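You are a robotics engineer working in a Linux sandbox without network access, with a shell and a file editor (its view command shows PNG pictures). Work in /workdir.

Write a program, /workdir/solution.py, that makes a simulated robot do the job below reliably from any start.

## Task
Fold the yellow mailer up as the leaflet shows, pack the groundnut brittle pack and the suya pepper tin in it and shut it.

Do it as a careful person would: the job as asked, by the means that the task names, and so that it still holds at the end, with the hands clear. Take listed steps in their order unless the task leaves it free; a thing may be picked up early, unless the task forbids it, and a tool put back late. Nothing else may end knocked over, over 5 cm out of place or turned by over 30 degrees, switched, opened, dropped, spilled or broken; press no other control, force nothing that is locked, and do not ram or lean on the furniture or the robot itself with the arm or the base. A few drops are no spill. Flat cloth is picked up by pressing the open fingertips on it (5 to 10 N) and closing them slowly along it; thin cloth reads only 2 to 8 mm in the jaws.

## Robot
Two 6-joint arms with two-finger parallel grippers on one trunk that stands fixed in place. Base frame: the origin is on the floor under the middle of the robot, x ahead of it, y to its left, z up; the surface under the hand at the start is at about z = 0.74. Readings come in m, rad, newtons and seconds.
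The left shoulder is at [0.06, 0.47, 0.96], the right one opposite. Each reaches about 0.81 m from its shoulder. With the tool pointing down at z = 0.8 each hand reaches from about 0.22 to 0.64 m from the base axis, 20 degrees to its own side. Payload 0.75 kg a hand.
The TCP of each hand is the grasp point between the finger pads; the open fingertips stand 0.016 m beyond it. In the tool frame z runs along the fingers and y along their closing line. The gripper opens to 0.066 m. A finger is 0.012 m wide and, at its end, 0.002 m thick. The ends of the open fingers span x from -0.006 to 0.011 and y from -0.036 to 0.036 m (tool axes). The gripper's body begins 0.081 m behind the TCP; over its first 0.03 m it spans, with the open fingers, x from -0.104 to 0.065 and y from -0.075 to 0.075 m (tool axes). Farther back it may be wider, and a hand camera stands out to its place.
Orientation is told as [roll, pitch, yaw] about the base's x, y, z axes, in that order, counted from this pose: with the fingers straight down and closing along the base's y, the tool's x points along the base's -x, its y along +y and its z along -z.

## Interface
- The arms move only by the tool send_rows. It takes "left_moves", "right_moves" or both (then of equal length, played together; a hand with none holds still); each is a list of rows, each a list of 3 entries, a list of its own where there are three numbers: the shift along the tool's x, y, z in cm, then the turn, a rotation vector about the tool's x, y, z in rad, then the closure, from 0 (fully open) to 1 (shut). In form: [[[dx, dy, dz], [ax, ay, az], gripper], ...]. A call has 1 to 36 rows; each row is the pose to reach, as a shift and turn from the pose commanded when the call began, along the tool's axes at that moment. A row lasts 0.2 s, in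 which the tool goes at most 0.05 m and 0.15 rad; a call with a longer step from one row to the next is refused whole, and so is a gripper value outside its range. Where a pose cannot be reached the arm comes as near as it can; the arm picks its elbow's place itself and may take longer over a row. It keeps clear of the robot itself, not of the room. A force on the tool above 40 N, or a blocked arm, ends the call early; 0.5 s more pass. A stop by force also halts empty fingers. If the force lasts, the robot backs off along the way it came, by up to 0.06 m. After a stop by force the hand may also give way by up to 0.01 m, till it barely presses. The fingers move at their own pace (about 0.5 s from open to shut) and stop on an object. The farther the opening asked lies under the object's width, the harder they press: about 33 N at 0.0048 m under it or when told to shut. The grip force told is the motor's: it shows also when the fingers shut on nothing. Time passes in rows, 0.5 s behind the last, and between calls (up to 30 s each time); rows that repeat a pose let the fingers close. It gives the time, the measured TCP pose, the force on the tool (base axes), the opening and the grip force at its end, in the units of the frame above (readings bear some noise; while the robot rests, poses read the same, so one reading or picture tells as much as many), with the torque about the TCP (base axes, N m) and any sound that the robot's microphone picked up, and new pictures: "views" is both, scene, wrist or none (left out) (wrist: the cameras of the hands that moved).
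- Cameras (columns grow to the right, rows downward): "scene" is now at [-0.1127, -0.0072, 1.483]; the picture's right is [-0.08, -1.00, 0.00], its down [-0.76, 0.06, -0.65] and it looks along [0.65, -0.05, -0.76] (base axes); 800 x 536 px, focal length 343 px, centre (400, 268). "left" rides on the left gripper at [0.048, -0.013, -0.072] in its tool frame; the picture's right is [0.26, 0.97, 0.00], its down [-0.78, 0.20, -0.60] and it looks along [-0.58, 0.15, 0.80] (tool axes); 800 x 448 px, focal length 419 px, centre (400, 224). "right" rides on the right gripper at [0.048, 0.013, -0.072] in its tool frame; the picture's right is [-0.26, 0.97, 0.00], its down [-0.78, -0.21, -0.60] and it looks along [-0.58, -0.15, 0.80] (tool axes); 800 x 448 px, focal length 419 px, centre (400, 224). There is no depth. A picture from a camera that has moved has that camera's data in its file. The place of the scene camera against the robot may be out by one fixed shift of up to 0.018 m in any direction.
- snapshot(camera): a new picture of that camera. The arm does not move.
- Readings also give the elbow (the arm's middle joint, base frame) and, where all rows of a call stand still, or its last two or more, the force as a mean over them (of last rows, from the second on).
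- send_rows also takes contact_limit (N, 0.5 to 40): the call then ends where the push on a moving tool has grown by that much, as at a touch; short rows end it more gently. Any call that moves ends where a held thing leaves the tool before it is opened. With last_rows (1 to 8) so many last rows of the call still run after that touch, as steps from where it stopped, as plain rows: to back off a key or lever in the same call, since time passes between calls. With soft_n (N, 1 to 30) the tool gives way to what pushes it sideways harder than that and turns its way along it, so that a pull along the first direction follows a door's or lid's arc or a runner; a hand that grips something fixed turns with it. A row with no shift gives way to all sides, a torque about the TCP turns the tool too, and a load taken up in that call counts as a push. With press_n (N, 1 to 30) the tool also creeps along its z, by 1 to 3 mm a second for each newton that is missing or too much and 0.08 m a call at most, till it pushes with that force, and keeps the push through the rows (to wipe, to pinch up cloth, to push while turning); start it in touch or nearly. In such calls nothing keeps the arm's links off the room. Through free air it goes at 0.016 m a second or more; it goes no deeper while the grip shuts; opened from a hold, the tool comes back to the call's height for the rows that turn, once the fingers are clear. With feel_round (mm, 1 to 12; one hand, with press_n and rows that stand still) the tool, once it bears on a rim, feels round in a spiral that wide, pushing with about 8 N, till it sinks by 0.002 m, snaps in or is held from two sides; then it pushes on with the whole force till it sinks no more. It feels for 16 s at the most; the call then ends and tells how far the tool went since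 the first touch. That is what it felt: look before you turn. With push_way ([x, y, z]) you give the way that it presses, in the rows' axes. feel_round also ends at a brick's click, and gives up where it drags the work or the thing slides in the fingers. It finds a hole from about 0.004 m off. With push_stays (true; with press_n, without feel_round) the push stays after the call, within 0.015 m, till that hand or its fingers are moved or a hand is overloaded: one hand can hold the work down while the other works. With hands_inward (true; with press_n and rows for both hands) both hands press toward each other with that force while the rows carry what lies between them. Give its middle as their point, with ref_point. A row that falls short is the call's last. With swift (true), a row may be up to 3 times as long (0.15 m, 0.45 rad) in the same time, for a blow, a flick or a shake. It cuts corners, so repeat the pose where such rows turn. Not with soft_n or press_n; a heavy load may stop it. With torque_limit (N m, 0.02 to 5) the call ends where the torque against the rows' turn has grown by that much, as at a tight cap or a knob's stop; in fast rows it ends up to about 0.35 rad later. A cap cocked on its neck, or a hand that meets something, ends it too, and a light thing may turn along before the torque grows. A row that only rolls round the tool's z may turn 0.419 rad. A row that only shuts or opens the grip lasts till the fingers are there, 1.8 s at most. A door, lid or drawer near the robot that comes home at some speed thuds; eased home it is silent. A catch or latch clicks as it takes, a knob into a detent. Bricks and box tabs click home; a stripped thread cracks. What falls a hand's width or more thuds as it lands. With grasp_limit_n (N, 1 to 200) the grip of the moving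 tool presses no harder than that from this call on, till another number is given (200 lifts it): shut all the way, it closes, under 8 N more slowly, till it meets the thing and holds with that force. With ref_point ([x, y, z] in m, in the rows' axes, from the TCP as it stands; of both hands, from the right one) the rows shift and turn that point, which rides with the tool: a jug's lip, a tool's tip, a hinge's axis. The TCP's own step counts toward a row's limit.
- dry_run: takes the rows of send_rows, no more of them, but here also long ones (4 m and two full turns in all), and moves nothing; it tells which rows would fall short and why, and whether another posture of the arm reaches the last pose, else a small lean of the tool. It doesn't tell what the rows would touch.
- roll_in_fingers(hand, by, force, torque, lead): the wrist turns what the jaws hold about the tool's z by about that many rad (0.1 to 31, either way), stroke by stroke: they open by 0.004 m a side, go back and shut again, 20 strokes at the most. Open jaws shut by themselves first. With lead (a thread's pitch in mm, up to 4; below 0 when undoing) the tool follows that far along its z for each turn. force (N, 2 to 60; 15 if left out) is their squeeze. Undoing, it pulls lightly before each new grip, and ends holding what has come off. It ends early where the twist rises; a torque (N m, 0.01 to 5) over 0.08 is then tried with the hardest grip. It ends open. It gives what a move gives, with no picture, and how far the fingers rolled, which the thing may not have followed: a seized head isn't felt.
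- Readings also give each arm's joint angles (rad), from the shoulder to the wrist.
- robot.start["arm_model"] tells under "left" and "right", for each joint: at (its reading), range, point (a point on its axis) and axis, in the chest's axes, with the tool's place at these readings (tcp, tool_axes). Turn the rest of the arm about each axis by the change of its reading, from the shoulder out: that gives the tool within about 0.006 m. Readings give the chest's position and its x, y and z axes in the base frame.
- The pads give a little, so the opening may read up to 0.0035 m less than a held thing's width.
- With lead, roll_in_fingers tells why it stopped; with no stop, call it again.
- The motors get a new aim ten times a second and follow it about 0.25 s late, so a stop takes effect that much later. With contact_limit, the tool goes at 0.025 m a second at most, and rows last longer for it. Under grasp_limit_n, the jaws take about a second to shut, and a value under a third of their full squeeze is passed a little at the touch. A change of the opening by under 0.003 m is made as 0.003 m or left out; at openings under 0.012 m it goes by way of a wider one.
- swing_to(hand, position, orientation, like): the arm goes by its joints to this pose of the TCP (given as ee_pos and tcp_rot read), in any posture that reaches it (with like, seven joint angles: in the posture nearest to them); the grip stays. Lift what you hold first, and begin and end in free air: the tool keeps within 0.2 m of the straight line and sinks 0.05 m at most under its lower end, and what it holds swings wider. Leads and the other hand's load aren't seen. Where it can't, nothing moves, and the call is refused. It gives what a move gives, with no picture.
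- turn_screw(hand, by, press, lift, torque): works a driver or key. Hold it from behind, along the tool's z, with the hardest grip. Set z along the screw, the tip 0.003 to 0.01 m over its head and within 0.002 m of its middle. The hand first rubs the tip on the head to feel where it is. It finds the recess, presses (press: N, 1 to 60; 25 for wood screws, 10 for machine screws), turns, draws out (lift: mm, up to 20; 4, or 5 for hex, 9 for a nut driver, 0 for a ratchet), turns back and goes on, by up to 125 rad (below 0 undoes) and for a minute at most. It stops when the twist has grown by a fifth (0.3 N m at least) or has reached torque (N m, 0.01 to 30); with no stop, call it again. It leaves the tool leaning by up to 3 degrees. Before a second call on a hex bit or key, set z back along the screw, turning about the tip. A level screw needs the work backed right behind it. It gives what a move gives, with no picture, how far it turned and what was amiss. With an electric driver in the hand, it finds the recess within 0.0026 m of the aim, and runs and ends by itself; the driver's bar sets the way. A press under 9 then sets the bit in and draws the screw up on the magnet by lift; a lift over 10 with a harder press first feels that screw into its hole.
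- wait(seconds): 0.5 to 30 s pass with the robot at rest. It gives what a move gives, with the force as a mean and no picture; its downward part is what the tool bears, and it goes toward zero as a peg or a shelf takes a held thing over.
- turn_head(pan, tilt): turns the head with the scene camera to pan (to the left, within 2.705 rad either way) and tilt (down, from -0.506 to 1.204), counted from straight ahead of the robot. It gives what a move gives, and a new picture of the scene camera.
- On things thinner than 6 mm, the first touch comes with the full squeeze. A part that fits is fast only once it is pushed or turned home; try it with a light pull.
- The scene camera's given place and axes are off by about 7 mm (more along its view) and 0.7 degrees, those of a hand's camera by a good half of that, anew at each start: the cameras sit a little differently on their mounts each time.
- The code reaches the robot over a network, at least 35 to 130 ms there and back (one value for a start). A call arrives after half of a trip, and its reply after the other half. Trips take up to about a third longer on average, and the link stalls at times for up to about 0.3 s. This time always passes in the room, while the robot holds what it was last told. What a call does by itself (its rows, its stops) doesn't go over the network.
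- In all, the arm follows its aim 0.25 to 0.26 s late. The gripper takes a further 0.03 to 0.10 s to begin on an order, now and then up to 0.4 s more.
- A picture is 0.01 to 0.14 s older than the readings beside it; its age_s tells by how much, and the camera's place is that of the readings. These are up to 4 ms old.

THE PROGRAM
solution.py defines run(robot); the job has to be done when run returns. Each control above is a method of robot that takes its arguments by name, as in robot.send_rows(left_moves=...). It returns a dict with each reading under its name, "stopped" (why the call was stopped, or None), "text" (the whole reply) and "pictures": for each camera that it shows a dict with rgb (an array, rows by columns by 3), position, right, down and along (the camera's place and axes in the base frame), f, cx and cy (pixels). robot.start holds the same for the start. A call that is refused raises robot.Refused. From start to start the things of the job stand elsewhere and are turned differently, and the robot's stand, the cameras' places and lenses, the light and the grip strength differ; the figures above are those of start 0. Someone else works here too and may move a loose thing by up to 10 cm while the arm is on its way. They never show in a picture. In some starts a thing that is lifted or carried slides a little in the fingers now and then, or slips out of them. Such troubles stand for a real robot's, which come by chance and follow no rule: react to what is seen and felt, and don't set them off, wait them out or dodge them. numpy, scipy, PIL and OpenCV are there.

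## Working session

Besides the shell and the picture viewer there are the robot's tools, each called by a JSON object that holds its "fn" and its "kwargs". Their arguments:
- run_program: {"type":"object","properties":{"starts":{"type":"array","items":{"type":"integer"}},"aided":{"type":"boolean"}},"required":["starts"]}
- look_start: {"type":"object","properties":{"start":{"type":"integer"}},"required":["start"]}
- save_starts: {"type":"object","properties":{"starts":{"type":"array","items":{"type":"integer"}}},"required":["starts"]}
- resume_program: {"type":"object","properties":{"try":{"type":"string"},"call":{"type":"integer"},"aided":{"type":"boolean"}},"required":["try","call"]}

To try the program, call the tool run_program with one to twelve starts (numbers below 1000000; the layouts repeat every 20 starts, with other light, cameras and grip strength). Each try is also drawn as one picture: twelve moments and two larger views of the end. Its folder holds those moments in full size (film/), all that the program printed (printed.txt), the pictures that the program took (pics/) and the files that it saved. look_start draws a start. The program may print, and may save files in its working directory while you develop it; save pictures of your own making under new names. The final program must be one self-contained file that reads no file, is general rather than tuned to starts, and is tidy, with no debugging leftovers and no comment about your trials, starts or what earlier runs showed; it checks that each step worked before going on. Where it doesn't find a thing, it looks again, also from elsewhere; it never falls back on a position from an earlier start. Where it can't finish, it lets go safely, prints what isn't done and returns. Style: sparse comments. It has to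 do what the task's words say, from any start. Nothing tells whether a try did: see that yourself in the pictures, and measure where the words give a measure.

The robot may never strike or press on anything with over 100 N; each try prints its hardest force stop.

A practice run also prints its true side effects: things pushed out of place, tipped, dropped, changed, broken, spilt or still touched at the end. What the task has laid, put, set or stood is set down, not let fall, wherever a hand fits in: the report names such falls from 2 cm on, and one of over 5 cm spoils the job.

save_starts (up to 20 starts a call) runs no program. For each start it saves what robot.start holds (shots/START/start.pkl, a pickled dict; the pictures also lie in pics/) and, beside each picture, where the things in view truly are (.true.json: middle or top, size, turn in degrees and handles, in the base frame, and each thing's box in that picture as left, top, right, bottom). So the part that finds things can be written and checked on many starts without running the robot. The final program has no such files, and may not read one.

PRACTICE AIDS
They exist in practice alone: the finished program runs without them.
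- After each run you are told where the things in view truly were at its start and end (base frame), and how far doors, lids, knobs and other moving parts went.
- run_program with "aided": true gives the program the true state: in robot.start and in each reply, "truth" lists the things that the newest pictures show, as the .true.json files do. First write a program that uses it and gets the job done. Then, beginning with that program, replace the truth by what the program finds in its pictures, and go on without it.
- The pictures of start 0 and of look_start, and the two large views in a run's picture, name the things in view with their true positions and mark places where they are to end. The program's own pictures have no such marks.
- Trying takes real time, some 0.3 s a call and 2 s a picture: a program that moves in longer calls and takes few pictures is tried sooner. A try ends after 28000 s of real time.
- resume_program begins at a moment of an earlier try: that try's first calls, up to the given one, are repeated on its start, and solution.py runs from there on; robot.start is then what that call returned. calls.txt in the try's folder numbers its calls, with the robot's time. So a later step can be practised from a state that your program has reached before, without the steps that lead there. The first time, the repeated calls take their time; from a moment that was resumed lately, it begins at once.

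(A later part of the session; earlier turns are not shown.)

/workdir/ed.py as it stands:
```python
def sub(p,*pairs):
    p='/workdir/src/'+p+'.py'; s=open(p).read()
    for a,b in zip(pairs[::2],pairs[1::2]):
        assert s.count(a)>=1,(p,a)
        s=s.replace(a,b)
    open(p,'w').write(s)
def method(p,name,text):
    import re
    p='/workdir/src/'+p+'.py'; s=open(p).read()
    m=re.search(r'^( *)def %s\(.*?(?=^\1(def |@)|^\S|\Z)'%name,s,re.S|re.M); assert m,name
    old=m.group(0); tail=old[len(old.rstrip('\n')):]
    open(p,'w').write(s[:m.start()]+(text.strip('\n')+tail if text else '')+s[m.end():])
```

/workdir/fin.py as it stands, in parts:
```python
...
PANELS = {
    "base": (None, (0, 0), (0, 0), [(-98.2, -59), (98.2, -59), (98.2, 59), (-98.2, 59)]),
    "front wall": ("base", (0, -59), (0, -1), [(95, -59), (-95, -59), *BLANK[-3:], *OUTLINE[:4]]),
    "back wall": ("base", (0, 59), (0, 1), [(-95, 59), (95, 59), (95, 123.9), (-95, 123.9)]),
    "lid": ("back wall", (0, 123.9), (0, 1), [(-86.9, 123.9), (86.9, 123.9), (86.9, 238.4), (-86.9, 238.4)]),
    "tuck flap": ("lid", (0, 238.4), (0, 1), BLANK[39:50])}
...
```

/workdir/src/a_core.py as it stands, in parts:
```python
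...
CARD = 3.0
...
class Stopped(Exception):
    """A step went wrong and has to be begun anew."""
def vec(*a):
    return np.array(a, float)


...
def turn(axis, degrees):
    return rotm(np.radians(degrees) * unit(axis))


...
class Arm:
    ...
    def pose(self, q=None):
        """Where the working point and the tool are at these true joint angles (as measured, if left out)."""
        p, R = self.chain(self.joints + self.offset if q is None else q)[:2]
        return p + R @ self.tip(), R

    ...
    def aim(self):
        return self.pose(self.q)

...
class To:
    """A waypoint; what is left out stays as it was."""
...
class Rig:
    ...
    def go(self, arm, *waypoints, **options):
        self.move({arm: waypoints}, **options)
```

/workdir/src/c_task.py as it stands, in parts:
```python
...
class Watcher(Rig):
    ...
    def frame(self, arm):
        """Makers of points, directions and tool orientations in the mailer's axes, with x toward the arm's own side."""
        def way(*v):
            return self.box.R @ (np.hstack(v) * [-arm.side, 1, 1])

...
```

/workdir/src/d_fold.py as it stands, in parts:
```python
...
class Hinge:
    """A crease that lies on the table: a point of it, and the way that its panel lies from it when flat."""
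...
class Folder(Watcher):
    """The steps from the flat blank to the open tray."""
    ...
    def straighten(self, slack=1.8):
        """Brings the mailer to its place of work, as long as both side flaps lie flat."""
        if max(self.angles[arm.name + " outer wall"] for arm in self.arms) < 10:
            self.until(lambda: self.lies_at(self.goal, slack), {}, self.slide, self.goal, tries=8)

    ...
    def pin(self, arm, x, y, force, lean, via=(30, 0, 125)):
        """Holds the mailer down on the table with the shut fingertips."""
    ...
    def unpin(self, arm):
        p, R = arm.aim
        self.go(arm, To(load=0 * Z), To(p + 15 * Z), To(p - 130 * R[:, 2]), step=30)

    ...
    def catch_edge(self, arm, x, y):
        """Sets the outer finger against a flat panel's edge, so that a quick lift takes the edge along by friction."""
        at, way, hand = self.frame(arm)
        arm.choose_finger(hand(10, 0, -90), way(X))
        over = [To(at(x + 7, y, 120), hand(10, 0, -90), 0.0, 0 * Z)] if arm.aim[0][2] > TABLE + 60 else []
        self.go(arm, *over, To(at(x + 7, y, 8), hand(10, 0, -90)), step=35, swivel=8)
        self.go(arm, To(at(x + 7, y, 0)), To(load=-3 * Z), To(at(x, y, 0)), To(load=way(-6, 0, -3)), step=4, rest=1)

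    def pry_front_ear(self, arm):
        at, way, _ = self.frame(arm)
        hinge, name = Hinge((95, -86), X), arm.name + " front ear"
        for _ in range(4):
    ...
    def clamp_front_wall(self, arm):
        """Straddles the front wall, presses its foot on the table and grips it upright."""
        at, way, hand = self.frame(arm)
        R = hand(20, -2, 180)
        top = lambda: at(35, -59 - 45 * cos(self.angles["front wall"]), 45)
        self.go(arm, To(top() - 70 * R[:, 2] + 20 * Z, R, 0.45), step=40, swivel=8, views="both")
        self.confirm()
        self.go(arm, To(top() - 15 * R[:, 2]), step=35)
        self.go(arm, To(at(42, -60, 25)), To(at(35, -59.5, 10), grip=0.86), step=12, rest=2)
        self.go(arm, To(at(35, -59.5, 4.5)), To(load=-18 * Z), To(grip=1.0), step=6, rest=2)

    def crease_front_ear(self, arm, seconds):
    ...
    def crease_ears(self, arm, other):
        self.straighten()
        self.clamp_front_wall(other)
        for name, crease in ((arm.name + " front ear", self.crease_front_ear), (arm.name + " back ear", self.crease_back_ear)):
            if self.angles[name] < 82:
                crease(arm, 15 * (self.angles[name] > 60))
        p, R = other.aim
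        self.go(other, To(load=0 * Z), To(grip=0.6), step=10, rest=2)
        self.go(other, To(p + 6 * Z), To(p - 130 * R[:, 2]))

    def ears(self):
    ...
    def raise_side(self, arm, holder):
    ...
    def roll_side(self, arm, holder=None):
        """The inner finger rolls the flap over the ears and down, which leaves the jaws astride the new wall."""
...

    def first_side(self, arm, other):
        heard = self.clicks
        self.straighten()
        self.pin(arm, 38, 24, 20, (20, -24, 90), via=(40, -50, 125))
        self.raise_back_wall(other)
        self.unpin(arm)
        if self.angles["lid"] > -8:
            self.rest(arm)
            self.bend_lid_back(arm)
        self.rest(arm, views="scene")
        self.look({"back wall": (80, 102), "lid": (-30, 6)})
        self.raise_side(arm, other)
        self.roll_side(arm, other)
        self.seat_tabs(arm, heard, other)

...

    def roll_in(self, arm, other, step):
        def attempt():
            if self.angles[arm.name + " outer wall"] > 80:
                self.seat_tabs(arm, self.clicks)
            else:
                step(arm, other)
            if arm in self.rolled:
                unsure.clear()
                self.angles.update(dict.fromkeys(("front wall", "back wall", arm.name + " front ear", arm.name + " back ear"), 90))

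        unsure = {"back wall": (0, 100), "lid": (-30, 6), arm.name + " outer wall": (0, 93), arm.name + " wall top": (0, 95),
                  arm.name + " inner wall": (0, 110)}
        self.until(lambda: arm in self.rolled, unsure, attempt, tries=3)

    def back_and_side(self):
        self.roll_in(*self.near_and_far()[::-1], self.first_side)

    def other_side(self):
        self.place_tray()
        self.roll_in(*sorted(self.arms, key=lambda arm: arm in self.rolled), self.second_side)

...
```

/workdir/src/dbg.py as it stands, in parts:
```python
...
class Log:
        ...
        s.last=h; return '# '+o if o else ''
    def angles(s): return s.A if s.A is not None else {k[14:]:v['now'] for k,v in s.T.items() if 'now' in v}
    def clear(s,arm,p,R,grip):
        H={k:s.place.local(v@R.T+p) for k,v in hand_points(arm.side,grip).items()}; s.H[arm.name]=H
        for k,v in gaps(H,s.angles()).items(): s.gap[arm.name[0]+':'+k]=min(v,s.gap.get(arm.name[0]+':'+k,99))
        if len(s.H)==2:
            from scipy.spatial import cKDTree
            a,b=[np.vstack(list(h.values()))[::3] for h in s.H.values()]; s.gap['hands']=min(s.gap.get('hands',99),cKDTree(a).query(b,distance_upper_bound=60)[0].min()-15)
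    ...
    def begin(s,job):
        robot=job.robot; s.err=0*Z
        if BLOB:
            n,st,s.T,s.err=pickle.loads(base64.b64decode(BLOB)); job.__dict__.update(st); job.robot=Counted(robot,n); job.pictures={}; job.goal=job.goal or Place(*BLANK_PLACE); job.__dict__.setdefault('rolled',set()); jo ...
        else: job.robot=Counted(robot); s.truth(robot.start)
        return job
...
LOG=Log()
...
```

```bash
cd /workdir && cat > e1.py <<'E'
from ed import *
sub('d_fold','''To(load=way(-6, 0, -3)), step=4, rest=1)
''','''To(load=way(-6, 0, -3)), step=4, rest=1)
        for relief in (1, 4):
            if (arm.pose()[0] - arm.aim[0]) @ way(X) > 3.5:
                self.go(arm, To(load=way(-6, 0, relief)), step=4, rest=1)
''',
'''To(load=-18 * Z), To(grip=1.0), step=6, rest=2)
''','''To(load=-6 * Z), To(grip=1.0), step=6, rest=2)
        self.go(arm, To(load=-18 * Z), step=8)
''',
'''        self.go(other, To(load=0 * Z), To(grip=0.6), step=10, rest=2)
        self.go(other, To(p + 6 * Z), To(p - 130 * R[:, 2]))
''','''        self.go(other, To(load=0 * Z), To(p + 3 * Z), step=10)
        self.go(other, To(grip=0.6), step=5, rest=2)
        self.go(other, To(p + 8 * Z), To(p - 130 * R[:, 2]))
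''')
E
python3 e1.py && SNAP=0 python3 mk.py 3 4 077_start127
```

```text
runs/077_start127 ['== checkpoint 3 call 42 t 93.6 clicks 0\n']
1888 lines
```

{"fn": "resume_program", "kwargs": {"try": "077_start127", "call": 42, "aided": true}}

```text
start 127: the program ran to its end; ended at 328 s after 72 calls; force stops 0; side effects: none; picture: runs/078_start127/film.png
truly, at the start (base frame, m): yellow mailer middle [0.326, 0.051, 0.741], turned -53.0 degrees; groundnut brittle pack middle [0.649, -0.106, 0.749], turned 170.0 degrees; yellow mailer inside top [0.329, 0.054, 0.743], turned -53.0 degrees; suya pepper tin middle [0.467, 0.34, 0.749], turned -117.0 degrees; yellow mailer left lid wing middle [0.404, 0.25, 0.741], turned to 0.0 degrees (shut 90.0, open 0.0); yellow mailer left back ear middle [0.324, 0.202, 0.741], turned to 0.0 degrees (shut 90.0, open 0.0); yellow mailer lid middle [0.471, 0.161, 0.741], turned to -0.0 degrees (shut 90.0, open 0.0); yellow mailer tuck flap middle [0.539, 0.213, 0.741], turned to -0.0 degrees (shut 90.0, open 0.0); yellow mailer back wall middle [0.399, 0.107, 0.741], turned to -0.0 degrees (shut 90.0, open 0.0); yellow mailer left outer wall middle [0.247, 0.155, 0.741], turned to -0.0 degrees (shut 90.0, open 0.0); yellow mailer left wall top middle [0.225, 0.184, 0.741], turned to 0.0 degrees (shut 90.0, open 0.0); yellow mailer left inner wall middle [0.204, 0.212, 0.741], turned to 0.0 degrees (shut 90.0, open 0.0); yellow mailer right lid wing middle [0.538, 0.073, 0.741], turned to 0.0 degrees (shut 90.0, open 0.0); leaflet middle [0.752, 0.293, 0.873], turned -86.0 degrees; yellow mailer right back ear middle [0.471, 0.009, 0.741], turned to 0.0 degrees (shut 90.0, open 0.0); yellow mailer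 front wall middle [0.254, -0.004, 0.741], turned to 0.0 degrees (shut 90.0, open 0.0)
truly, at the end (base frame, m): yellow mailer middle [0.362, 0.001, 0.742], turned -89.0 degrees; groundnut brittle pack middle [0.398, -0.456, 0.749], turned 109.0 degrees; yellow mailer inside top [0.366, 0.001, 0.743], turned -89.0 degrees; suya pepper tin middle [0.398, 0.458, 0.749], turned -107.0 degrees; yellow mailer left inner wall middle [0.36, 0.203, 0.742], turned to -0.0 degrees (shut 90.0, open 0.0); yellow mailer right inner wall middle [0.364, -0.201, 0.742], turned to -0.0 degrees (shut 90.0, open 0.0); yellow mailer left wall top middle [0.36, 0.168, 0.742], turned to -0.0 degrees (shut 90.0, open 0.0); yellow mailer right wall top middle [0.363, -0.166, 0.742], turned to 0.6 degrees (shut 90.0, open 0.0); yellow mailer left outer wall middle [0.361, 0.132, 0.742], turned to 0.0 degrees (shut 90.0, open 0.0); yellow mailer right outer wall middle [0.363, -0.13, 0.742], turned to -0.0 degrees (shut 90.0, open 0.0); yellow mailer left front ear middle [0.327, 0.094, 0.774], turned to 92.2 degrees (shut 90.0, open 0.0); yellow mailer right front ear middle [0.328, -0.093, 0.774], turned to 91.9 degrees (shut 90.0, open 0.0); yellow mailer left back ear middle [0.451, 0.098, 0.768], turned to 86.4 degrees (shut 90.0, open 0.0); yellow mailer right back ear middle [0.453, -0.094, 0.768], turned to 87.8 degrees (shut 90.0, open 0.0); yellow mailer left lid wing middle [0.543, 0.114, 0.742], turned to 0.2 degrees (shut 90.0, open 0.0); yellow mailer right lid wing middle [0.545, -0.109, 0.742], turned to 0.2 degrees (shut 90.0, open 0.0)
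truly, parts that move: yellow mailer left lid wing turns from 90 (shut) to 0 (open) degrees: 0 at the start, 0 to 0.2 on the way, 0.2 at the end; yellow mailer left back ear turns from 90 (shut) to 0 (open) degrees: 0 at the start, 0 to 165.7 on the way, 86.4 at the end; yellow mailer lid turns from 90 (shut) to 0 (open) degrees: -0 at the start, -0 to -0 on the way, 0 at the end; yellow mailer tuck flap turns from 90 (shut) to 0 (open) degrees: -0 at the start, -0 to -0 on the way, 0 at the end; yellow mailer back wall turns from 90 (shut) to 0 (open) degrees: -0 at the start, -0 to -0 on the way, -0 at the end; yellow mailer left outer wall turns from 90 (shut) to 0 (open) degrees: -0 at the start, -0 to 0.2 on the way, 0 at the end; yellow mailer left wall top turns from 90 (shut) to 0 (open) degrees: 0 at the start, 0 to 0 on the way, -0 at the end; yellow mailer left inner wall turns from 90 (shut) to 0 (open) degrees: 0 at the start, 0 to 0 on the way, -0 at the end
The mailer is folded, packed and shut.
```

```bash
cd /workdir && ./lg 078 150 | grep -A1 "catch_edge:[6-9]\|clamp_front_wall:\(9\|10\)\|crease_ears" | grep -v "^--" | head -36
```

```text
47 catch_edge:6 |R p(154 -86 0) e(5 0 0) F(14 -4 14) w66   
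48 catch_edge:9 |R p(149 -86 0) e(-0 0 0) F(10 -3 6) w66   
49 pry_front_ear:5 |R p(138 -86 32) e(1 -0 -3) F(5 -0 -3) w66   # rfe=36 
82 clamp_front_wall:9 |L p(-35 -59 2) e(0 1 -2) F(-7 -3 6) w2   # M(357 0 742)y-89 t0 F=88 
83 clamp_front_wall:10 |L p(-35 -59 2) e(0 0 -2) F(-4 -0 23) w2   
84 crease_front_ear:6 |R p(123 -97 24) e(-0 -0 -1) F(4 -3 3) w16   # M(357 -1 742)y-89 t0 rfe=-22 
89 catch_edge:6 |R p(152 88 0) e(3 2 0) F(10 -4 11) w66   
90 crease_back_ear:6 |R p(104 94 55) e(0 8 15) F(-1 5 8) w65   # M(359 2 741)y-88 t0 rbe=76 
93 crease_ears:7 |L p(-34 -58 8) e(1 1 0) F(1 1 -5) w2   # M(359 -1 747)y-89 t1 F=87 
94 crease_ears:8 |L p(-33 -58 10) e(2 2 3) F(2 1 -4) w27   # M(359 -1 742)y-89 t0 
95 crease_ears:9 |L p(-80 -63 126) e(-0 0 -0) F(6 4 -4) w27   
  look1 r0 q0.96 o0.97 (361 -0 -88) d(-1.0 0.2 -0.1) rfe=91/92 rbe=88/88 F=88/87
100 clamp_front_wall:9 |R p(34 -58 4) e(-1 2 -0) F(6 -3 8) w2   # M(360 0 742)y-89 t0 F=88 
101 clamp_front_wall:10 |R p(35 -57 4) e(-0 2 -0) F(3 -2 23) w2   
102 crease_front_ear:6 |L p(-125 -97 26) e(-1 -1 1) F(-4 -2 2) w16   
107 catch_edge:6 |L p(-150 86 -1) e(-1 0 -1) F(-11 -6 4) w66   
108 crease_back_ear:6 |L p(-100 91 54) e(3 5 14) F(3 5 6) w64   # M(361 -1 741)y-90 t0 lbe=81 
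111 crease_ears:7 |R p(33 -57 9) e(-2 3 1) F(-4 3 -5) w2   # M(362 1 746)y-90 t1 F=87 
112 crease_ears:8 |R p(33 -57 9) e(-2 3 1) F(2 -1 -1) w26   # M(362 1 742)y-89 t0 
113 crease_ears:9 |R p(79 -63 128) e(-1 0 1) F(-7 5 -3) w26   
  look1 r0 q0.93 o0.96 (364 1 -89) d(-0.5 0.0 -0.7) lfe=93/92 lbe=87/86 F=87/87
```

```bash
cd /workdir && sed -n 1,75p src/b_vision.py; grep -n "NAMES\[1:\]\|shown > 0" src/*.py; grep -h "checkpoint flap" runs/077_start121/log.txt
```

```text
# ---------------------------------------------------------------- pictures

class View:
    """A picture and the pose of its camera: R turns base axes into camera axes, t is its place."""

    def __init__(self, picture, pose=None, zoom=1):
        self.rgb = picture["rgb"]
        self.f = picture["f"]
        self.centre = vec(picture["cx"], picture["cy"]) - 0.5
        self.R, self.t = pose or (nearest_rotation([picture["right"], picture["down"], picture["along"]]),
                                  vec(*picture["position"]) * 1000)
        self.soft = cv2.GaussianBlur(self.rgb.astype(np.float32), (0, 0), 0.7)
        self.zoom = zoom
        red, green, blue = self.soft.transpose(2, 0, 1)
        self.yellow = green - blue
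        self.level = np.percentile(self.yellow, 99)
        self.shade = np.log(green + 10)
        self.grey = np.abs(red - blue) + np.abs(self.yellow) < 0.35 * red + 6
        self.card = np.clip((self.yellow - 0.54 * (red - blue)) / (0.1 * np.abs(red - blue) + 2), -1, 1) * ~self.grey
        self.card[green > 1.1 * red + 3] = -1
        self.arms = cv2.morphologyEx(np.uint8(self.grey & (red < self.level)), cv2.MORPH_OPEN, np.ones((3 * zoom, 3 * zoom)))
        self.arms = cv2.dilate(self.arms, np.ones((7, 7)))

    def project(self, points, pose=None):
        R, t = pose or (self.R, self.t)
        c = (points - t) @ R.T
        return c[..., :2] / np.maximum(c[..., 2:], 1) * self.f + self.centre

    def depth(self, points):
        return (points - self.t) @ self.R[2]

    def inside(self, pixels, margin=4):
        high, wide = self.yellow.shape
        return (pixels.min(-1) > margin) & (pixels[..., 0] < wide - 1 - margin) & (pixels[..., 1] < high - 1 - margin)

    def on_plane(self, pixels, z):
        rays = np.c_[(np.atleast_2d(pixels) - self.centre) / self.f, np.ones(len(np.atleast_2d(pixels)))] @ self.R
        return self.t + rays * ((z - self.t[2]) / rays[:, 2:])

    def across(self, points, along, outward):
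        """Pixels of edge points, and the unit directions that cross the edges outward there."""
        pixels = self.project(points)
        tangent = self.project(points + along) - pixels
        normal = tangent[:, ::-1] * [1, -1] / (np.linalg.norm(tangent, axis=1, keepdims=True) + 1e-9)
        return pixels, normal * np.sign(((self.project(points + outward) - pixels) * normal).sum(1, keepdims=True))


def find_drops(image, pixels, normals, reach, cap=np.inf, blind=None):
    """Along each normal, the offset in pixels and the height of the best drop in the image."""
    s = np.arange(-reach - 1, reach + 1.1, 0.5)
    where = (pixels[:, None] + normals[:, None] * s[:, None])[..., ::-1].transpose(2, 0, 1)
    profile = map_coordinates(image, where, order=1, mode="nearest")
    drop, s = profile[:, :-4] - profile[:, 4:], s[2:-2]
    if blind is not None:
        drop *= 1 - map_coordinates(blind, where, order=0, mode="nearest")[:, 2:-2]
    k = np.clip(np.argmax(np.minimum(drop, cap) * (1 - 0.3 * np.abs(s) / reach), 1), 1, len(s) - 2)
    a, b, c = (drop[np.arange(len(k)), k + i] for i in (-1, 0, 1))
    return s[k] + 0.5 * np.clip(0.5 * (a - c) / np.minimum(a - 2 * b + c, -1e-6), -1, 1), b


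def shifted(pose, d):
    return pose[0] @ rotm(-d[3:]), pose[1] + d[:3]


def difference(pose, origin):
    return np.r_[pose[1] - origin[1], rotv(pose[0].T @ origin[0])]


def pull_camera(view, points, targets, normals, usable, scale, origin, stiffness):
    """Moves the camera so that the points fall on their target edges. Gives the misses and the information matrix."""
    steps = np.diag([.01] * 3 + [1e-5] * 3)
    for _ in range(3):
        pixels = view.project(points)
src/b2_fit.py:66:    right, bare = (shown != -1) & (card > 0), (shown > 0) & (card < 0) & (arms == 0)
src/b2_fit.py:127:    for name in NAMES[1:]:
src/b2_fit.py:136:    x = first = np.r_[place.values, [angles[name] for name in NAMES[1:]]]
src/b2_fit.py:137:    stiffness = 1 / np.r_[10, 10, 3, [spread.get(name, 2) for name in NAMES[1:]]] ** 2
src/b2_fit.py:149:        place, angles = Place(*x[:3]), dict(zip(NAMES[1:], x[3:]))
src/c_task.py:17:        self.angles = dict.fromkeys(NAMES[1:], 0.0)
== checkpoint flap_right call 137 t 374.4 clicks 0
== checkpoint flap_left call 163 t 449.8 clicks 2
```

```bash
cd /workdir && awk '/^# -+ the blank|^def panel|^PANELS|^def fold|^def make_panels/,0' src/b_vision.py | sed -n 1,75p
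```

```text
PANELS = {
    "base": (None, (0, 0), (0, 0), [(-98.2, -59), (98.2, -59), (98.2, 59), (-98.2, 59)]),
    "front wall": ("base", (0, -59), (0, -1), [(95, -59), (-95, -59), *BLANK[-3:], *OUTLINE[:4]]),
    "back wall": ("base", (0, 59), (0, 1), [(-95, 59), (95, 59), (95, 123.9), (-95, 123.9)]),
    "lid": ("back wall", (0, 123.9), (0, 1), [(-86.9, 123.9), (86.9, 123.9), (86.9, 238.4), (-86.9, 238.4)]),
    "tuck flap": ("lid", (0, 238.4), (0, 1), BLANK[39:50])}
for _side, _s in (("right", 1), ("left", -1)):
    for _name, _parent, _x, _corners in (
            ("front ear", "front wall", 95, [(95, -62), *OUTLINE[4:9]]),
            ("back ear", "back wall", 95, [(95, 62), *OUTLINE[25:30]]),
            ("lid wing", "lid", 86.9, [(86.9, 126.6), *OUTLINE[30:38]]),
            ("outer wall", "base", 98.2, [(98.2, 60.6), (98.2, -60.6), (163.3, -60.6), (163.3, 60.6)]),
            ("wall top", _side + " outer wall", 163.3, [(163.3, 56.7), (163.3, -56.7), (170.1, -56.4), (170.1, 56.4)]),
            ("inner wall", _side + " wall top", 170.1, [(170.1, 56.4), (170.1, -56.4), *OUTLINE[12:22]])):
        PANELS[f"{_side} {_name}"] = _parent, (_s * _x, 0), (_s, 0), (np.array(_corners) * [_s, 1])[::_s]


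def fold(angles):
    """For each panel, the rotation and the shift that take it from the flat blank to where these angles put it."""
    frames = {"base": (np.eye(3), np.zeros(3))}
    for name, (parent, point, out, _) in PANELS.items():
        if parent:
            R, t = frames[parent]
            Q, point = turn(np.cross(vec(*out, 0), Z), angles.get(name, 0)), vec(*point, CARD / 2)
            frames[name] = R @ Q, t + R @ (point - Q @ point)
    return frames


def edge_samples(polygon, spacing=3.0):
    points, along = [], []
    for a, b in zip(polygon, np.roll(polygon, -1, 0)):
        length = np.linalg.norm(b - a)
        count = int((length - 3) / spacing)
        for f in (np.arange(count) + 0.5) / max(count, 1):
            points.append(a + unit(b - a) * (1.5 + f * (length - 3)))
            along.append(unit(b - a))
    return np.array(points).reshape(-1, 2), np.array(along).reshape(-1, 2)


class Place:
    """Where the mailer's base lies on the table."""

    def __init__(self, x, y, yaw):
        self.values = vec(x, y, yaw)
        self.origin, self.R = vec(x, y, TABLE), turn(Z, yaw)

    def at(self, *p):
        return self.origin + self.R @ vec(*p)

    def points(self, local):
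        return self.origin + np.asarray(local, float) @ self.R.T

    def local(self, p):
        return (p - self.origin) @ self.R


def search_blank(view):
    """The rough place of the flat blank, by sliding its outline over the picture as seen from above."""
    cell = 4.0
    xs, ys = np.arange(-100, 1000, cell), np.arange(-640, 640, cell)
    grid = np.stack([*np.meshgrid(xs, ys), np.full((len(ys), len(xs)), TABLE + CARD)], -1)
    pixels = view.project(grid).astype(np.float32)
    soft = cv2.remap(view.soft, pixels[..., 0], pixels[..., 1], cv2.INTER_LINEAR)
    yellow = soft[..., 1] - soft[..., 2]
    middle = (np.abs(grid[..., 0] - 400) < 250) & (np.abs(grid[..., 1]) < 300)
    level = np.percentile(yellow[middle], 92)
    colourless = soft.max(2) - soft.min(2) < 0.2 * level
    evidence = np.where(yellow > 0.6 * level, 1, np.where(colourless, 0, -1)).astype(np.float32)
    best = (0, None)
    for yaw in range(-180, 180, 3):
        shape = np.zeros((171, 171), np.float32)
        cv2.fillPoly(shape, [np.int32(BLANK @ turn(Z, yaw)[:2, :2].T / cell * 16 + 85 * 16)], 1, shift=4)
        _, score, _, (i, j) = cv2.minMaxLoc(cv2.filter2D(evidence, -1, shape, borderType=cv2.BORDER_CONSTANT))
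        if score / shape.sum() > best[0]:
            best = score / shape.sum(), Place(xs[i], ys[j], yaw)
```

```bash
cd /workdir && cat > e1.py <<'E'
from ed import *
sub('b_vision','"base": (None, (0, 0), (0, 0),','"base": (None, (0, 59), (0, -1),',
'''    frames = {"base": (np.eye(3), np.zeros(3))}
    for name, (parent, point, out, _) in PANELS.items():
        if parent:
            R, t = frames[parent]
            Q, point = turn(np.cross(vec(*out, 0), Z), angles.get(name, 0)), vec(*point, CARD / 2)
            frames[name] = R @ Q, t + R @ (point - Q @ point)
''','''    frames = {}
    for name, (parent, point, out, _) in PANELS.items():
        R, t = frames[parent] if parent else (np.eye(3), np.zeros(3))
        Q, point = turn(np.cross(vec(*out, 0), Z), angles[name]), vec(*point, CARD / 2)
        frames[name] = R @ Q, t + R @ (point - Q @ point)
''')
sub('b2_fit','NAMES[1:]','NAMES','spread.get(name, 2) for','spread.get(name, 0.01 if name == "base" else 2) for')
sub('c_task','NAMES[1:]','NAMES')
sub('d_fold','''        self.go(other, To(load=0 * Z), To(p + 3 * Z), step=10)
''','''        self.go(other, To(load=0 * Z), step=10, rest=1)
''','To(p + 8 * Z), To(p - 130','To(p + 6 * Z), To(p - 130',
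'''    def first_side(self, arm, other):
        heard = self.clicks
        self.straighten()
        self.pin(arm, 38, 24, 20, (20, -24, 90), via=(40, -50, 125))
''','''    def level(self, arm, tilt):
        """Left alone with its back wall half up, the mailer tips backward. A finger on the side flap lays it flat again."""
        at, _, hand = self.frame(arm)
        spot = lambda a: at(Hinge((150, 59), -Y).at(a, 50, -3))
        arm.finger = 0
        self.go(arm, To(spot(tilt) + 90 * Z, hand(25, 0, -90), 1.0), To(spot(tilt + 20)), step=35, swivel=8)
        self.go(arm, *[To(spot(a)) for a in np.linspace(tilt, 0, 4)], To(load=-10 * Z), step=6)

    def first_side(self, arm, other):
        heard = self.clicks
        tilt, self.angles["base"] = self.angles["base"], 0
        if tilt > 8:
            self.level(other, tilt)
        else:
            self.straighten()
        self.pin(arm, 38, 24, 20, (20, -24, 90), via=(40, -50, 125))
        if tilt > 8:
            self.unpin(other)
''',
'''    def roll_in(self, arm, other, step):''','''    def roll_in(self, arm, other, step, unsure):''',
'''                unsure.clear()
                self.angles.update(dict.fromkeys(("front wall", "back wall", arm.name + " front ear", arm.name + " back ear"), 90))

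        unsure = {"back wall": (0, 100), "lid": (-30, 6), arm.name + " outer wall": (0, 93), arm.name + " wall top": (0, 95),
                  arm.name + " inner wall": (0, 110)}
''','''                unsure.clear()
                square = "front wall", "back wall", arm.name + " front ear", arm.name + " back ear"
                self.angles.update(dict.fromkeys(square, 90), base=0)

        unsure.update({arm.name + " outer wall": (0, 93), arm.name + " wall top": (0, 95), arm.name + " inner wall": (0, 110)})
''',
'''[::-1], self.first_side)''','''[::-1], self.first_side, {"base": (0, 60), "back wall": (0, 100), "lid": (-30, 6)})''',
'''arm in self.rolled), self.second_side)''','''arm in self.rolled), self.second_side, {"lid": (-30, 6)})''')
sub('dbg',"SHORT={","SHORT={'base':'base',","job.__dict__.setdefault('cameras','scene')","job.__dict__.setdefault('cameras','scene'); job.angles.setdefault('base',0)",
"else {k[14:]:v['now'] for k,v in s.T.items() if 'now' in v}","else {'base':s.T['yellow mailer']['tilt'] if s.T else 0,**{k[14:]:v['now'] for k,v in s.T.items() if 'now' in v}}")
E
python3 e1.py; grep -n "fold(" src/*.py | head; cat > x.py <<'E'
def experiment(job):
    def once(name, when=1):
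        f = getattr(job, name); n = [0]
        def g(*a, **k):
            n[0] += 1
            if n[0] == when: raise Stopped("forced at " + name)
            return f(*a, **k)
        setattr(job, name, g)
    once(WHERE)
    job.back_and_side()
WHERE = "roll_side"
E
python3 mock.py 0 354 0 -90 | head -3; python3 mk.py exp 5 077_start121 x.py
```

```text
src/b2_fit.py:18:    return {name: (place.R @ R, place.origin + place.R @ t) for name, (R, t) in fold(angles).items()}
src/b_vision.py:148:def fold(angles):
src/dbg.py:135:    for n,(R,t) in fold(angles).items():
[89, 89, 154, 68, 48, 113] 192
pin:6 SING right 0.28
pin:7 SING right 0.27
runs/077_start121 ['== checkpoint 5 call 104 t 280.2 clicks 0\n']
1912 lines
```

{"fn": "resume_program", "kwargs": {"try": "077_start121", "call": 104, "aided": true}}

```text
start 121: the program crashed; ended at 375 s after 33 calls; force stops 0; side effects: parcel left back ear is still touched; picture: runs/079_start121/film.png
truly, at the start (base frame, m): yellow mailer middle [0.319, 0.087, 0.741], turned -100.0 degrees; groundnut brittle pack middle [0.526, -0.193, 0.749], turned -97.0 degrees; yellow mailer inside top [0.323, 0.086, 0.743], turned -100.0 degrees; suya pepper tin middle [0.56, 0.285, 0.749], turned 7.0 degrees; yellow mailer left outer wall middle [0.341, 0.216, 0.741], turned to -0.0 degrees (shut 90.0, open 0.0); yellow mailer left wall top middle [0.347, 0.251, 0.741], turned to 0.0 degrees (shut 90.0, open 0.0); yellow mailer left back ear middle [0.428, 0.191, 0.741], turned to 0.0 degrees (shut 90.0, open 0.0); yellow mailer left inner wall middle [0.353, 0.286, 0.741], turned to 0.0 degrees (shut 90.0, open 0.0); yellow mailer left front ear middle [0.25, 0.221, 0.741], turned to -0.0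 degrees (shut 90.0, open 0.0); yellow mailer back wall middle [0.409, 0.071, 0.741], turned to -0.0 degrees (shut 90.0, open 0.0); yellow mailer left lid wing middle [0.517, 0.166, 0.741], turned to 0.0 degrees (shut 90.0, open 0.0); yellow mailer right outer wall middle [0.297, -0.042, 0.741], turned to -0.0 degrees (shut 90.0, open 0.0); yellow mailer right wall top middle [0.291, -0.078, 0.741], turned to 0.0 degrees (shut 90.0, open 0.0); yellow mailer front wall middle [0.229, 0.102, 0.741], turned to 0.0 degrees (shut 90.0, open 0.0); yellow mailer right inner wall middle [0.285, -0.112, 0.741], turned to 0.0 degrees (shut 90.0, open 0.0); yellow mailer right front ear middle [0.21, -0.018, 0.741], turned to -0.0 degrees (shut 90.0, open 0.0)
truly, at the end (base frame, m): yellow mailer middle [0.356, 0.002, 0.741], turned -89.0 degrees; groundnut brittle pack middle [0.394, -0.458, 0.749], turned -97.0 degrees; yellow mailer inside top [0.36, 0.002, 0.743], turned -89.0 degrees; suya pepper tin middle [0.39, 0.456, 0.749], turned 37.0 degrees; yellow mailer left back ear middle [0.386, 0.098, 0.772], turned to 90.1 degrees (shut 90.0, open 0.0); yellow mailer left front ear middle [0.32, 0.096, 0.774], turned to 91.3 degrees (shut 90.0, open 0.0); yellow mailer left outer wall middle [0.354, 0.133, 0.741], turned to 0.0 degrees (shut 90.0, open 0.0); yellow mailer left wall top middle [0.353, 0.169, 0.742], turned to 0.1 degrees (shut 90.0, open 0.0); yellow mailer left lid wing middle [0.423, 0.114, 0.863], turned to 0.2 degrees (shut 90.0, open 0.0); yellow mailer back wall middle [0.413, 0.003, 0.774], turned to 92.3 degrees (shut 90.0, open 0.0); yellow mailer left inner wall middle [0.353, 0.204, 0.742], turned to -0.0 degrees (shut 90.0, open 0.0); yellow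 mailer front wall middle [0.295, 0.001, 0.774], turned to 87.4 degrees (shut 90.0, open 0.0); yellow mailer lid middle [0.424, 0.003, 0.863], turned to -14.8 degrees (shut 90.0, open 0.0); yellow mailer right back ear middle [0.388, -0.092, 0.772], turned to 90.1 degrees (shut 90.0, open 0.0); yellow mailer right front ear middle [0.323, -0.093, 0.774], turned to 91.1 degrees (shut 90.0, open 0.0); yellow mailer tuck flap middle [0.444, 0.004, 0.947], turned to -1.5 degrees (shut 90.0, open 0.0)
truly, parts that move: yellow mailer left outer wall turns from 90 (shut) to 0 (open) degrees: -0 at the start, -0 to 0.1 on the way, 0 at the end; yellow mailer left wall top turns from 90 (shut) to 0 (open) degrees: 0 at the start, 0 to 0.2 on the way, 0.1 at the end; yellow mailer left back ear turns from 90 (shut) to 0 (open) degrees: 0 at the start, 0 to 167.9 on the way, 90.1 at the end; yellow mailer left inner wall turns from 90 (shut) to 0 (open) degrees: 0 at the start, 0 to 0 on the way, -0 at the end; yellow mailer left front ear turns from 90 (shut) to 0 (open) degrees: -0 at the start, -23.4 to 170.6 on the way, 91.3 at the end; yellow mailer back wall turns from 90 (shut) to 0 (open) degrees: -0 at the start, -0 to 92.3 on the way, 92.3 at the end; yellow mailer left lid wing turns from 90 (shut) to 0 (open) degrees: 0 at the start, 0 to 0.3 on the way, 0.2 at the end; yellow mailer right outer wall turns from 90 (shut) to 0 (open) degrees: -0 at the start, -0 to -0 on the way, 0 at the end
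Traceback (most recent call last):
  File "solution.py", line 1885, in run
    if LOG.skip(job, number): continue  #DBG
       ~~~~~~~~^^^^^^^^^^^^^
  File "solution.py", line 379, in skip
    if not number: experiment(job)
                   ~~~~~~~~~~^^^^^
  File "solution.py", line 1906, in experiment
    job.back_and_side()
    ~~~~~~~~~~~~~~~~~^^
  File "solution.py", line 1514, in back_and_side
    self.roll_in(*self.near_and_far()[::-1], self.first_side, {"base": (0, 60), "back wall": (0, 100), "lid": (-30, 6)})
    ~~~~~~~~~~~~^^^^^^^^^^^^^^^^^^^^^^^^^^^^^^^^^^^^^^^^^^^^^^^^^^^^^^^^^^^^^^^^^^^^^^^^^^^^^^^^^^^^^^^^^^^^^^^^^^^^^^^^
  File "solution.py", line 1511, in roll_in
    self.until(lambda: arm in self.rolled, unsure, attempt, tries=3)
    ~~~~~~~~~~^^^^^^^^^^^^^^^^^^^^^^^^^^^^^^^^^^^^^^^^^^^^^^^^^^^^^^
  File "solution.py", line 1058, in until
    step(*args)
    ~~~~^^^^^^^
  File "solution.py", line 1504, in attempt
    step(arm, other)
    ~~~~^^^^^^^^^^^^
  File "solution.py", line 1487, in first_side
    self.raise_side(arm, other)
    ~~~~~~~~~~~~~~~^^^^^^^^^^^^
  File "solution.py", line 1411, in raise_side
    LOG.mark(self, "flap_" + arm.name)  #DBG
    ~~~~~~~~^^^^^^^^^^^^^^^^^^^^^^^^^^
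  File "solution.py", line 372, in mark
    if isinstance(job.robot,Counted): pickle.dump((job.robot.n,st,s.T,s.err),open('state_%s.pkl'%name,'wb')); s('== checkpoint',name,'call',job.robot.n,'t',job.reply['clock'],'clicks',job.clicks)
                                      ~~~~~~~~~~~^^^^^^^^^^^^^^^^^^^^^^^^^^^^^^^^^^^^^^^^^^^^^^^^^^^^^^^^^^^
AttributeError: Can't get local object 'experiment.<locals>.once.<locals>.g'
```

```bash
cd /workdir && cat > x.py <<'E'
def experiment(job):
    real = Folder.first_side
    def first(self, arm, other):
        Folder.first_side = real
        self.raise_side(arm, other)
        if ROLL: self.roll_side(arm, other)
        raise Stopped("forced")
    Folder.first_side = first
    job.back_and_side()
ROLL = 0
E
python3 mk.py exp flap_right 077_start121 x.py
```

```text
runs/077_start121 ['== checkpoint flap_right call 137 t 374.4 clicks 0\n']
1911 lines
```

{"fn": "resume_program", "kwargs": {"try": "077_start121", "call": 137, "aided": true}}

```text
start 121: the program crashed; ended at 422 s after 30 calls; force stops 0; side effects: none; picture: runs/080_start121/film.png
truly, at the start (base frame, m): yellow mailer middle [0.319, 0.087, 0.741], turned -100.0 degrees; groundnut brittle pack middle [0.526, -0.193, 0.749], turned -97.0 degrees; yellow mailer inside top [0.323, 0.086, 0.743], turned -100.0 degrees; suya pepper tin middle [0.56, 0.285, 0.749], turned 7.0 degrees; yellow mailer left outer wall middle [0.341, 0.216, 0.741], turned to -0.0 degrees (shut 90.0, open 0.0); yellow mailer left wall top middle [0.347, 0.251, 0.741], turned to 0.0 degrees (shut 90.0, open 0.0); yellow mailer left back ear middle [0.428, 0.191, 0.741], turned to 0.0 degrees (shut 90.0, open 0.0); yellow mailer left inner wall middle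 [0.353, 0.286, 0.741], turned to 0.0 degrees (shut 90.0, open 0.0); yellow mailer left front ear middle [0.25, 0.221, 0.741], turned to -0.0 degrees (shut 90.0, open 0.0); yellow mailer back wall middle [0.409, 0.071, 0.741], turned to -0.0 degrees (shut 90.0, open 0.0); yellow mailer left lid wing middle [0.517, 0.166, 0.741], turned to 0.0 degrees (shut 90.0, open 0.0); yellow mailer right outer wall middle [0.297, -0.042, 0.741], turned to -0.0 degrees (shut 90.0, open 0.0); yellow mailer right wall top middle [0.291, -0.078, 0.741], turned to 0.0 degrees (shut 90.0, open 0.0); yellow mailer front wall middle [0.229, 0.102, 0.741], turned to 0.0 degrees (shut 90.0, open 0.0); yellow mailer right inner wall middle [0.285, -0.112, 0.741], turned to 0.0 degrees (shut 90.0, open 0.0); yellow mailer right front ear middle [0.21, -0.018, 0.741], turned to -0.0 degrees (shut 90.0, open 0.0)
truly, at the end (base frame, m): groundnut brittle pack middle [0.394, -0.458, 0.749], turned -97.0 degrees; suya pepper tin middle [0.39, 0.456, 0.749], turned 37.0 degrees; yellow mailer left inner wall middle [0.318, 0.197, 0.774], turned to -0.0 degrees (shut 90.0, open 0.0); yellow mailer right inner wall middle [0.413, -0.164, 0.837], turned to 3.0 degrees (shut 90.0, open 0.0); yellow mailer right wall top middle [0.395, -0.145, 0.813], turned to 7.7 degrees (shut 90.0, open 0.0); yellow mailer left wall top middle [0.323, 0.162, 0.774], turned to 0.1 degrees (shut 90.0, open 0.0); yellow mailer right front ear middle [0.349, -0.099, 0.821], turned to 91.1 degrees (shut 90.0, open 0.0); yellow mailer right outer wall middle [0.378, -0.122, 0.792], turned to 43.6 degrees (shut 90.0, open 0.0); yellow mailer left outer wall middle [0.328, 0.126, 0.774], turned to 0.6 degrees (shut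 90.0, open 0.0); yellow mailer left back ear middle [0.409, 0.103, 0.773], turned to 88.4 degrees (shut 90.0, open 0.0); yellow mailer right back ear middle [0.437, -0.085, 0.772], turned to 90.1 degrees (shut 90.0, open 0.0); yellow mailer left lid wing middle [0.501, 0.133, 0.75], turned to 0.2 degrees (shut 90.0, open 0.0); yellow mailer front wall middle [0.312, -0.009, 0.833], turned to 82.5 degrees (shut 90.0, open 0.0); yellow mailer right lid wing middle [0.534, -0.087, 0.748], turned to -1.4 degrees (shut 90.0, open 0.0); yellow mailer back wall middle [0.429, 0.009, 0.747], turned to 41.7 degrees (shut 90.0, open 0.0); yellow mailer lid middle [0.517, 0.023, 0.749], turned to -12.9 degrees (shut 90.0, open 0.0)
truly, parts that move: yellow mailer left outer wall turns from 90 (shut) to 0 (open) degrees: -0 at the start, -0 to 2.6 on the way, 0.6 at the end; yellow mailer left wall top turns from 90 (shut) to 0 (open) degrees: 0 at the start, 0 to 0.1 on the way, 0.1 at the end; yellow mailer left back ear turns from 90 (shut) to 0 (open) degrees: 0 at the start, 0 to 90.6 on the way, 88.4 at the end; yellow mailer left inner wall turns from 90 (shut) to 0 (open) degrees: 0 at the start, 0 to 0 on the way, -0 at the end; yellow mailer left front ear turns from 90 (shut) to 0 (open) degrees: -0 at the start, -0 to 91.7 on the way, 91 at the end; yellow mailer back wall turns from 90 (shut) to 0 (open) degrees: -0 at the start, -0 to 92.3 on the way, 41.7 at the end; yellow mailer left lid wing turns from 90 (shut) to 0 (open) degrees: 0 at the start, 0 to 0.2 on the way, 0.2 at the end; yellow mailer right outer wall turns from 90 (shut) to 0 (open) degrees: -0 at the start, -0 to 90.4 on the way, 43.6 at the end
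Traceback (most recent call last):
  File "solution.py", line 1885, in run
    if LOG.skip(job, number): continue  #DBG
       ~~~~~~~~^^^^^^^^^^^^^
  File "solution.py", line 379, in skip
    if not number: experiment(job)
                   ~~~~~~~~~~^^^^^
  File "solution.py", line 1905, in experiment
    job.back_and_side()
    ~~~~~~~~~~~~~~~~~^^
  File "solution.py", line 1514, in back_and_side
    self.roll_in(*self.near_and_far()[::-1], self.first_side, {"base": (0, 60), "back wall": (0, 100), "lid": (-30, 6)})
    ~~~~~~~~~~~~^^^^^^^^^^^^^^^^^^^^^^^^^^^^^^^^^^^^^^^^^^^^^^^^^^^^^^^^^^^^^^^^^^^^^^^^^^^^^^^^^^^^^^^^^^^^^^^^^^^^^^^^
  File "solution.py", line 1511, in roll_in
    self.until(lambda: arm in self.rolled, unsure, attempt, tries=3)
    ~~~~~~~~~~^^^^^^^^^^^^^^^^^^^^^^^^^^^^^^^^^^^^^^^^^^^^^^^^^^^^^^
  File "solution.py", line 1067, in until
    raise Failed("it did not work in %d tries" % tries)
<run_path>.Failed: it did not work in 3 tries
```

```bash
cd /workdir && ./lg 080 200 | awk '/STOPPED/,0' | head -40
```

```text
STOPPED forced
150 withdraw:5 |L p(-94 18 32) e(2 -0 -0) F(-2 -1 1) w26   # M(358 2 755)y-90 t13 B=42 lid=-13 lbe=88 
151 withdraw:9 |L p(-96 -10 150) e(-0 -0 -0) F(1 1 -4) w26   # M(348 -3 773)y-81 t32 F=82 
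  look1 ..r35 q0.94 o0.93 (345 -3 -82) d(-0.5 -8.3 -0.8) base=31/32 B=36/42 lid=-7/-13 ro=43/44 rt=15/8 ri=-2/3
== checkpoint flap_right call 153 t 403.5 clicks 0
STOPPED forced
  look1 r0 q0.94 o0.93 (345 -3 -82) d(-0.6 -8.8 -0.8) base=32/32 B=39/42 lid=-10/-13 ro=43/44 rt=13/8 ri=-1/3
== checkpoint flap_right call 160 t 413.2 clicks 0
STOPPED forced
  look1 r0 q0.94 o0.93 (345 -3 -82) d(-0.6 -9.0 -0.8) base=32/32 B=39/42 lid=-10/-13 ro=43/44 rt=13/8 ri=-2/3
Traceback (most recent call last):
  File "solution.py", line 1885, in run
    if LOG.skip(job, number): continue  #DBG
       ~~~~~~~~^^^^^^^^^^^^^
  File "solution.py", line 379, in skip
    if not number: experiment(job)
                   ~~~~~~~~~~^^^^^
  File "solution.py", line 1905, in experiment
    job.back_and_side()
```

```bash
cd /workdir && cat > x.py <<'E'
def experiment(job):
    real = Folder.first_side; done = []
    def first(self, arm, other):
        if done: return real(self, arm, other)
        done.append(1)
        self.raise_side(arm, other)
        if ROLL: self.roll_side(arm, other)
        raise Stopped("forced")
    Folder.first_side = first
    try: job.back_and_side()
    except Failed as e: LOG("FAILED", e)
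ROLL = 0
E
python3 mk.py exp flap_right 077_start121 x.py
```

```text
runs/077_start121 ['== checkpoint flap_right call 137 t 374.4 clicks 0\n']
1913 lines
```

{"fn": "resume_program", "kwargs": {"try": "077_start121", "call": 137, "aided": true}}

```text
start 121: the program ran to its end; ended at 483 s after 47 calls; force stops 0; side effects: none; picture: runs/081_start121/film.png
truly, at the start (base frame, m): yellow mailer middle [0.319, 0.087, 0.741], turned -100.0 degrees; groundnut brittle pack middle [0.526, -0.193, 0.749], turned -97.0 degrees; yellow mailer inside top [0.323, 0.086, 0.743], turned -100.0 degrees; suya pepper tin middle [0.56, 0.285, 0.749], turned 7.0 degrees; yellow mailer left outer wall middle [0.341, 0.216, 0.741], turned to -0.0 degrees (shut 90.0, open 0.0); yellow mailer left wall top middle [0.347, 0.251, 0.741], turned to 0.0 degrees (shut 90.0, open 0.0); yellow mailer left back ear middle [0.428, 0.191, 0.741], turned to 0.0 degrees (shut 90.0, open 0.0); yellow mailer left inner wall middle [0.353, 0.286, 0.741], turned to 0.0 degrees (shut 90.0, open 0.0); yellow mailer left front ear middle [0.25, 0.221, 0.741], turned to -0.0 degrees (shut 90.0, open 0.0); yellow mailer back wall middle [0.409, 0.071, 0.741], turned to -0.0 degrees (shut 90.0, open 0.0); yellow mailer left lid wing middle [0.517, 0.166, 0.741], turned to 0.0 degrees (shut 90.0, open 0.0); yellow mailer right outer wall middle [0.297, -0.042, 0.741], turned to -0.0 degrees (shut 90.0, open 0.0); yellow mailer right wall top middle [0.291, -0.078, 0.741], turned to 0.0 degrees (shut 90.0, open 0.0); yellow mailer front wall middle [0.229, 0.102, 0.741], turned to 0.0 degrees (shut 90.0, open 0.0); yellow mailer right inner wall middle [0.285, -0.112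, 0.741], turned to 0.0 degrees (shut 90.0, open 0.0); yellow mailer right front ear middle [0.21, -0.018, 0.741], turned to -0.0 degrees (shut 90.0, open 0.0)
truly, at the end (base frame, m): yellow mailer middle [0.335, -0.018, 0.742], turned -79.0 degrees; groundnut brittle pack middle [0.394, -0.458, 0.749], turned -97.0 degrees; yellow mailer inside top [0.339, -0.017, 0.743], turned -79.0 degrees; suya pepper tin middle [0.39, 0.456, 0.749], turned 37.0 degrees; yellow mailer right inner wall middle [0.367, -0.185, 0.816], turned to 2.6 degrees (shut 90.0, open 0.0); yellow mailer right wall top middle [0.363, -0.164, 0.788], turned to 7.1 degrees (shut 90.0, open 0.0); yellow mailer left inner wall middle [0.297, 0.18, 0.742], turned to -0.0 degrees (shut 90.0, open 0.0); yellow mailer right outer wall middle [0.358, -0.138, 0.764], turned to 42.5 degrees (shut 90.0, open 0.0); yellow mailer right front ear middle [0.317, -0.123, 0.776], turned to 79.2 degrees (shut 90.0, open 0.0); yellow mailer left wall top middle [0.304, 0.146, 0.742], turned to 0.2 degrees (shut 90.0, open 0.0); yellow mailer left lid wing middle [0.466, 0.12, 0.817], turned to 0.2 degrees (shut 90.0, open 0.0); yellow mailer right back ear middle [0.415, -0.099, 0.782], turned to 90.0 degrees (shut 90.0, open 0.0); yellow mailer left back ear middle [0.379, 0.088, 0.782], turned to 88.3 degrees (shut 90.0, open 0.0); yellow mailer left outer wall middle [0.31, 0.11, 0.742], turned to -0.0 degrees (shut 90.0, open 0.0); yellow mailer left front ear middle [0.281, 0.068, 0.776], turned to 91.0 degrees (shut 90.0, open 0.0); yellow mailer right lid wing middle [0.509, -0.098, 0.817], turned to -1.4 degrees (shut 90.0, open 0.0)
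truly, parts that move: yellow mailer left outer wall turns from 90 (shut) to 0 (open) degrees: -0 at the start, -0 to 2.6 on the way, -0 at the end; yellow mailer left wall top turns from 90 (shut) to 0 (open) degrees: 0 at the start, 0 to 0.2 on the way, 0.2 at the end; yellow mailer left back ear turns from 90 (shut) to 0 (open) degrees: 0 at the start, 0 to 90.4 on the way, 88.3 at the end; yellow mailer left inner wall turns from 90 (shut) to 0 (open) degrees: 0 at the start, 0 to 0 on the way, -0 at the end; yellow mailer left front ear turns from 90 (shut) to 0 (open) degrees: -0 at the start, -0 to 91.5 on the way, 91 at the end; yellow mailer back wall turns from 90 (shut) to 0 (open) degrees: -0 at the start, -0 to 92.3 on the way, 43.9 at the end; yellow mailer left lid wing turns from 90 (shut) to 0 (open) degrees: 0 at the start, 0 to 0.2 on the way, 0.2 at the end; yellow mailer right outer wall turns from 90 (shut) to 0 (open) degrees: -0 at the start, -0 to 90.4 on the way, 42.5 at the end
The mailer is folded, packed and shut.
```

```bash
cd /workdir && ./lg 081 170 | awk '/STOPPED/,0' | grep -v "^   *tab" | head -48
```

```text
STOPPED forced
150 withdraw:5 |L p(-92 18 32) e(3 0 0) F(0 0 1) w26   # M(358 2 755)y-90 t13 B=42 lid=-13 lbe=88 
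151 withdraw:9 |L p(-95 -10 150) e(1 -1 0) F(2 1 -5) w26   # M(346 -4 773)y-81 t32 F=82 
152 withdraw:12 |L p(-326 -34 184) e(1 -0 -6) F(4 6 -0) w26   # ro=44 
  look1 ..r35 q0.95 o0.93 (342 -4 -81) d(-0.8 -9.0 0.0) base=32/32 B=38/42 lid=-8/-13 ro=43/44 rt=11/7 ri=-0/3
154 level:5 |L p(-152 29 41) e(-2 -1 -1) F(-3 -3 3) w0   
155 level:6 |L p(-151 9 3) e(-1 -0 -2) F(-2 1 12) w0   # M(336 -6 742)y-80 t0 lo=0 
156 pin:4 |R p(78 -26 137) e(0 -0 -0) F(5 -4 0) w0   
  look2 r0 q0.91 o0.92 (341 -5 -80) d(-0.3 -0.3 -0.5) 
157 pin:6 |R p(36 21 10) e(-2 -3 -2) F(5 -5 3) w0   
158 pin:7 |R p(36 23 4) e(-2 -1 -0) F(3 -4 21) w0   # M(336 -6 741)y-80 t0 
159 unpin:2 |L p(-205 13 122) e(0 1 -1) F(4 4 -2) w0   
160 raise_back_wall:11 |L p(-120 53 136) e(-0 0 1) F(-7 -4 0) w28   
161 raise_back_wall:12 |L p(-96 62 50) e(-1 -1 -0) F(-4 -3 2) w28   
162 pinch_card:1 |L p(-94 62 50) e(1 -1 -0) F(-1 0 4) w2   # lbe=89 
163 raise_back_wall:14 |L p(-95 22 36) e(0 1 3) F(-0 1 10) w2  DECK left 14 left hand out of reach, approached as far as the arm can: row 15 (row 15: the arm would meet t
STOPPED out of reach
164 withdraw:5 |L p(-98 22 32) e(-3 -0 -4) F(2 2 3) w26   # B=44 lbe=88 
165 withdraw:9 |L p(-98 -6 137) e(-3 -3 -13) F(-0 1 -5) w26   # lid=-12 
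167 withdraw:5 |R p(27 24 10) e(-11 0 6) F(-0 -2 5) w25   # M(336 -9 741)y-80 t0 B=43 ro=43 
168 withdraw:9 |R p(54 5 151) e(1 0 1) F(1 -0 -5) w26   # M(335 -13 742)y-80 t0 tuck=-1 rfe=83 
  look1 r0 q0.96 o0.92 (342 -11 -80) d(-0.9 1.2 0.0) base=0/0 B=50/43 lid=-20/-12 ro=40/43 rt=15/7 ri=-0/3
171 pin:4 |R p(78 -25 136) e(-0 1 -1) F(4 -3 2) w0   
  look2 r0 q0.93 o0.92 (341 -11 -80) d(-1.3 0.6 -0.0) 
172 pin:6 |R p(39 23 10) e(1 -1 -2) F(4 -4 4) w0   
173 pin:7 |R p(38 26 5) e(-0 2 0) F(3 -4 24) w0   # M(336 -11 741)y-80 t0 
174 raise_back_wall:11 |L p(-120 43 135) e(-0 -0 -0) F(-6 -3 -1) w26   # M(337 -11 741)y-80 t0 
175 raise_back_wall:12 |L p(-95 52 50) e(-0 -1 0) F(-0 1 2) w26   
176 pinch_card:1 |L p(-95 51 49) e(-0 -2 -1) F(-2 -2 4) w2   # lbe=89 
177 raise_back_wall:14 |L p(-96 21 33) e(-1 0 1) F(1 1 7) w2  left hand out of reach, approached as far as the arm can: row 12 (row 12: the arm would meet the robot's bod
STOPPED out of reach
178 withdraw:5 |L p(-96 18 30) e(-1 -4 -3) F(3 1 4) w26   # B=44 lbe=88 
181 withdraw:5 |R p(29 25 10) e(-9 1 6) F(-1 -1 4) w26   # M(336 -15 741)y-79 t0 rfe=84 
182 withdraw:9 |R p(53 5 150) e(-0 0 0) F(0 1 -4) w26   # M(335 -18 742)y-79 t0 rfe=79 ro=42 
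  look1 r0 q0.96 o0.92 (342 -17 -79) d(-0.5 1.2 -0.3) base=0/0 B=52/44 lid=-22/-12 ro=40/42 rt=13/7 ri=1/3
FAILED it did not work in 3 tries
```

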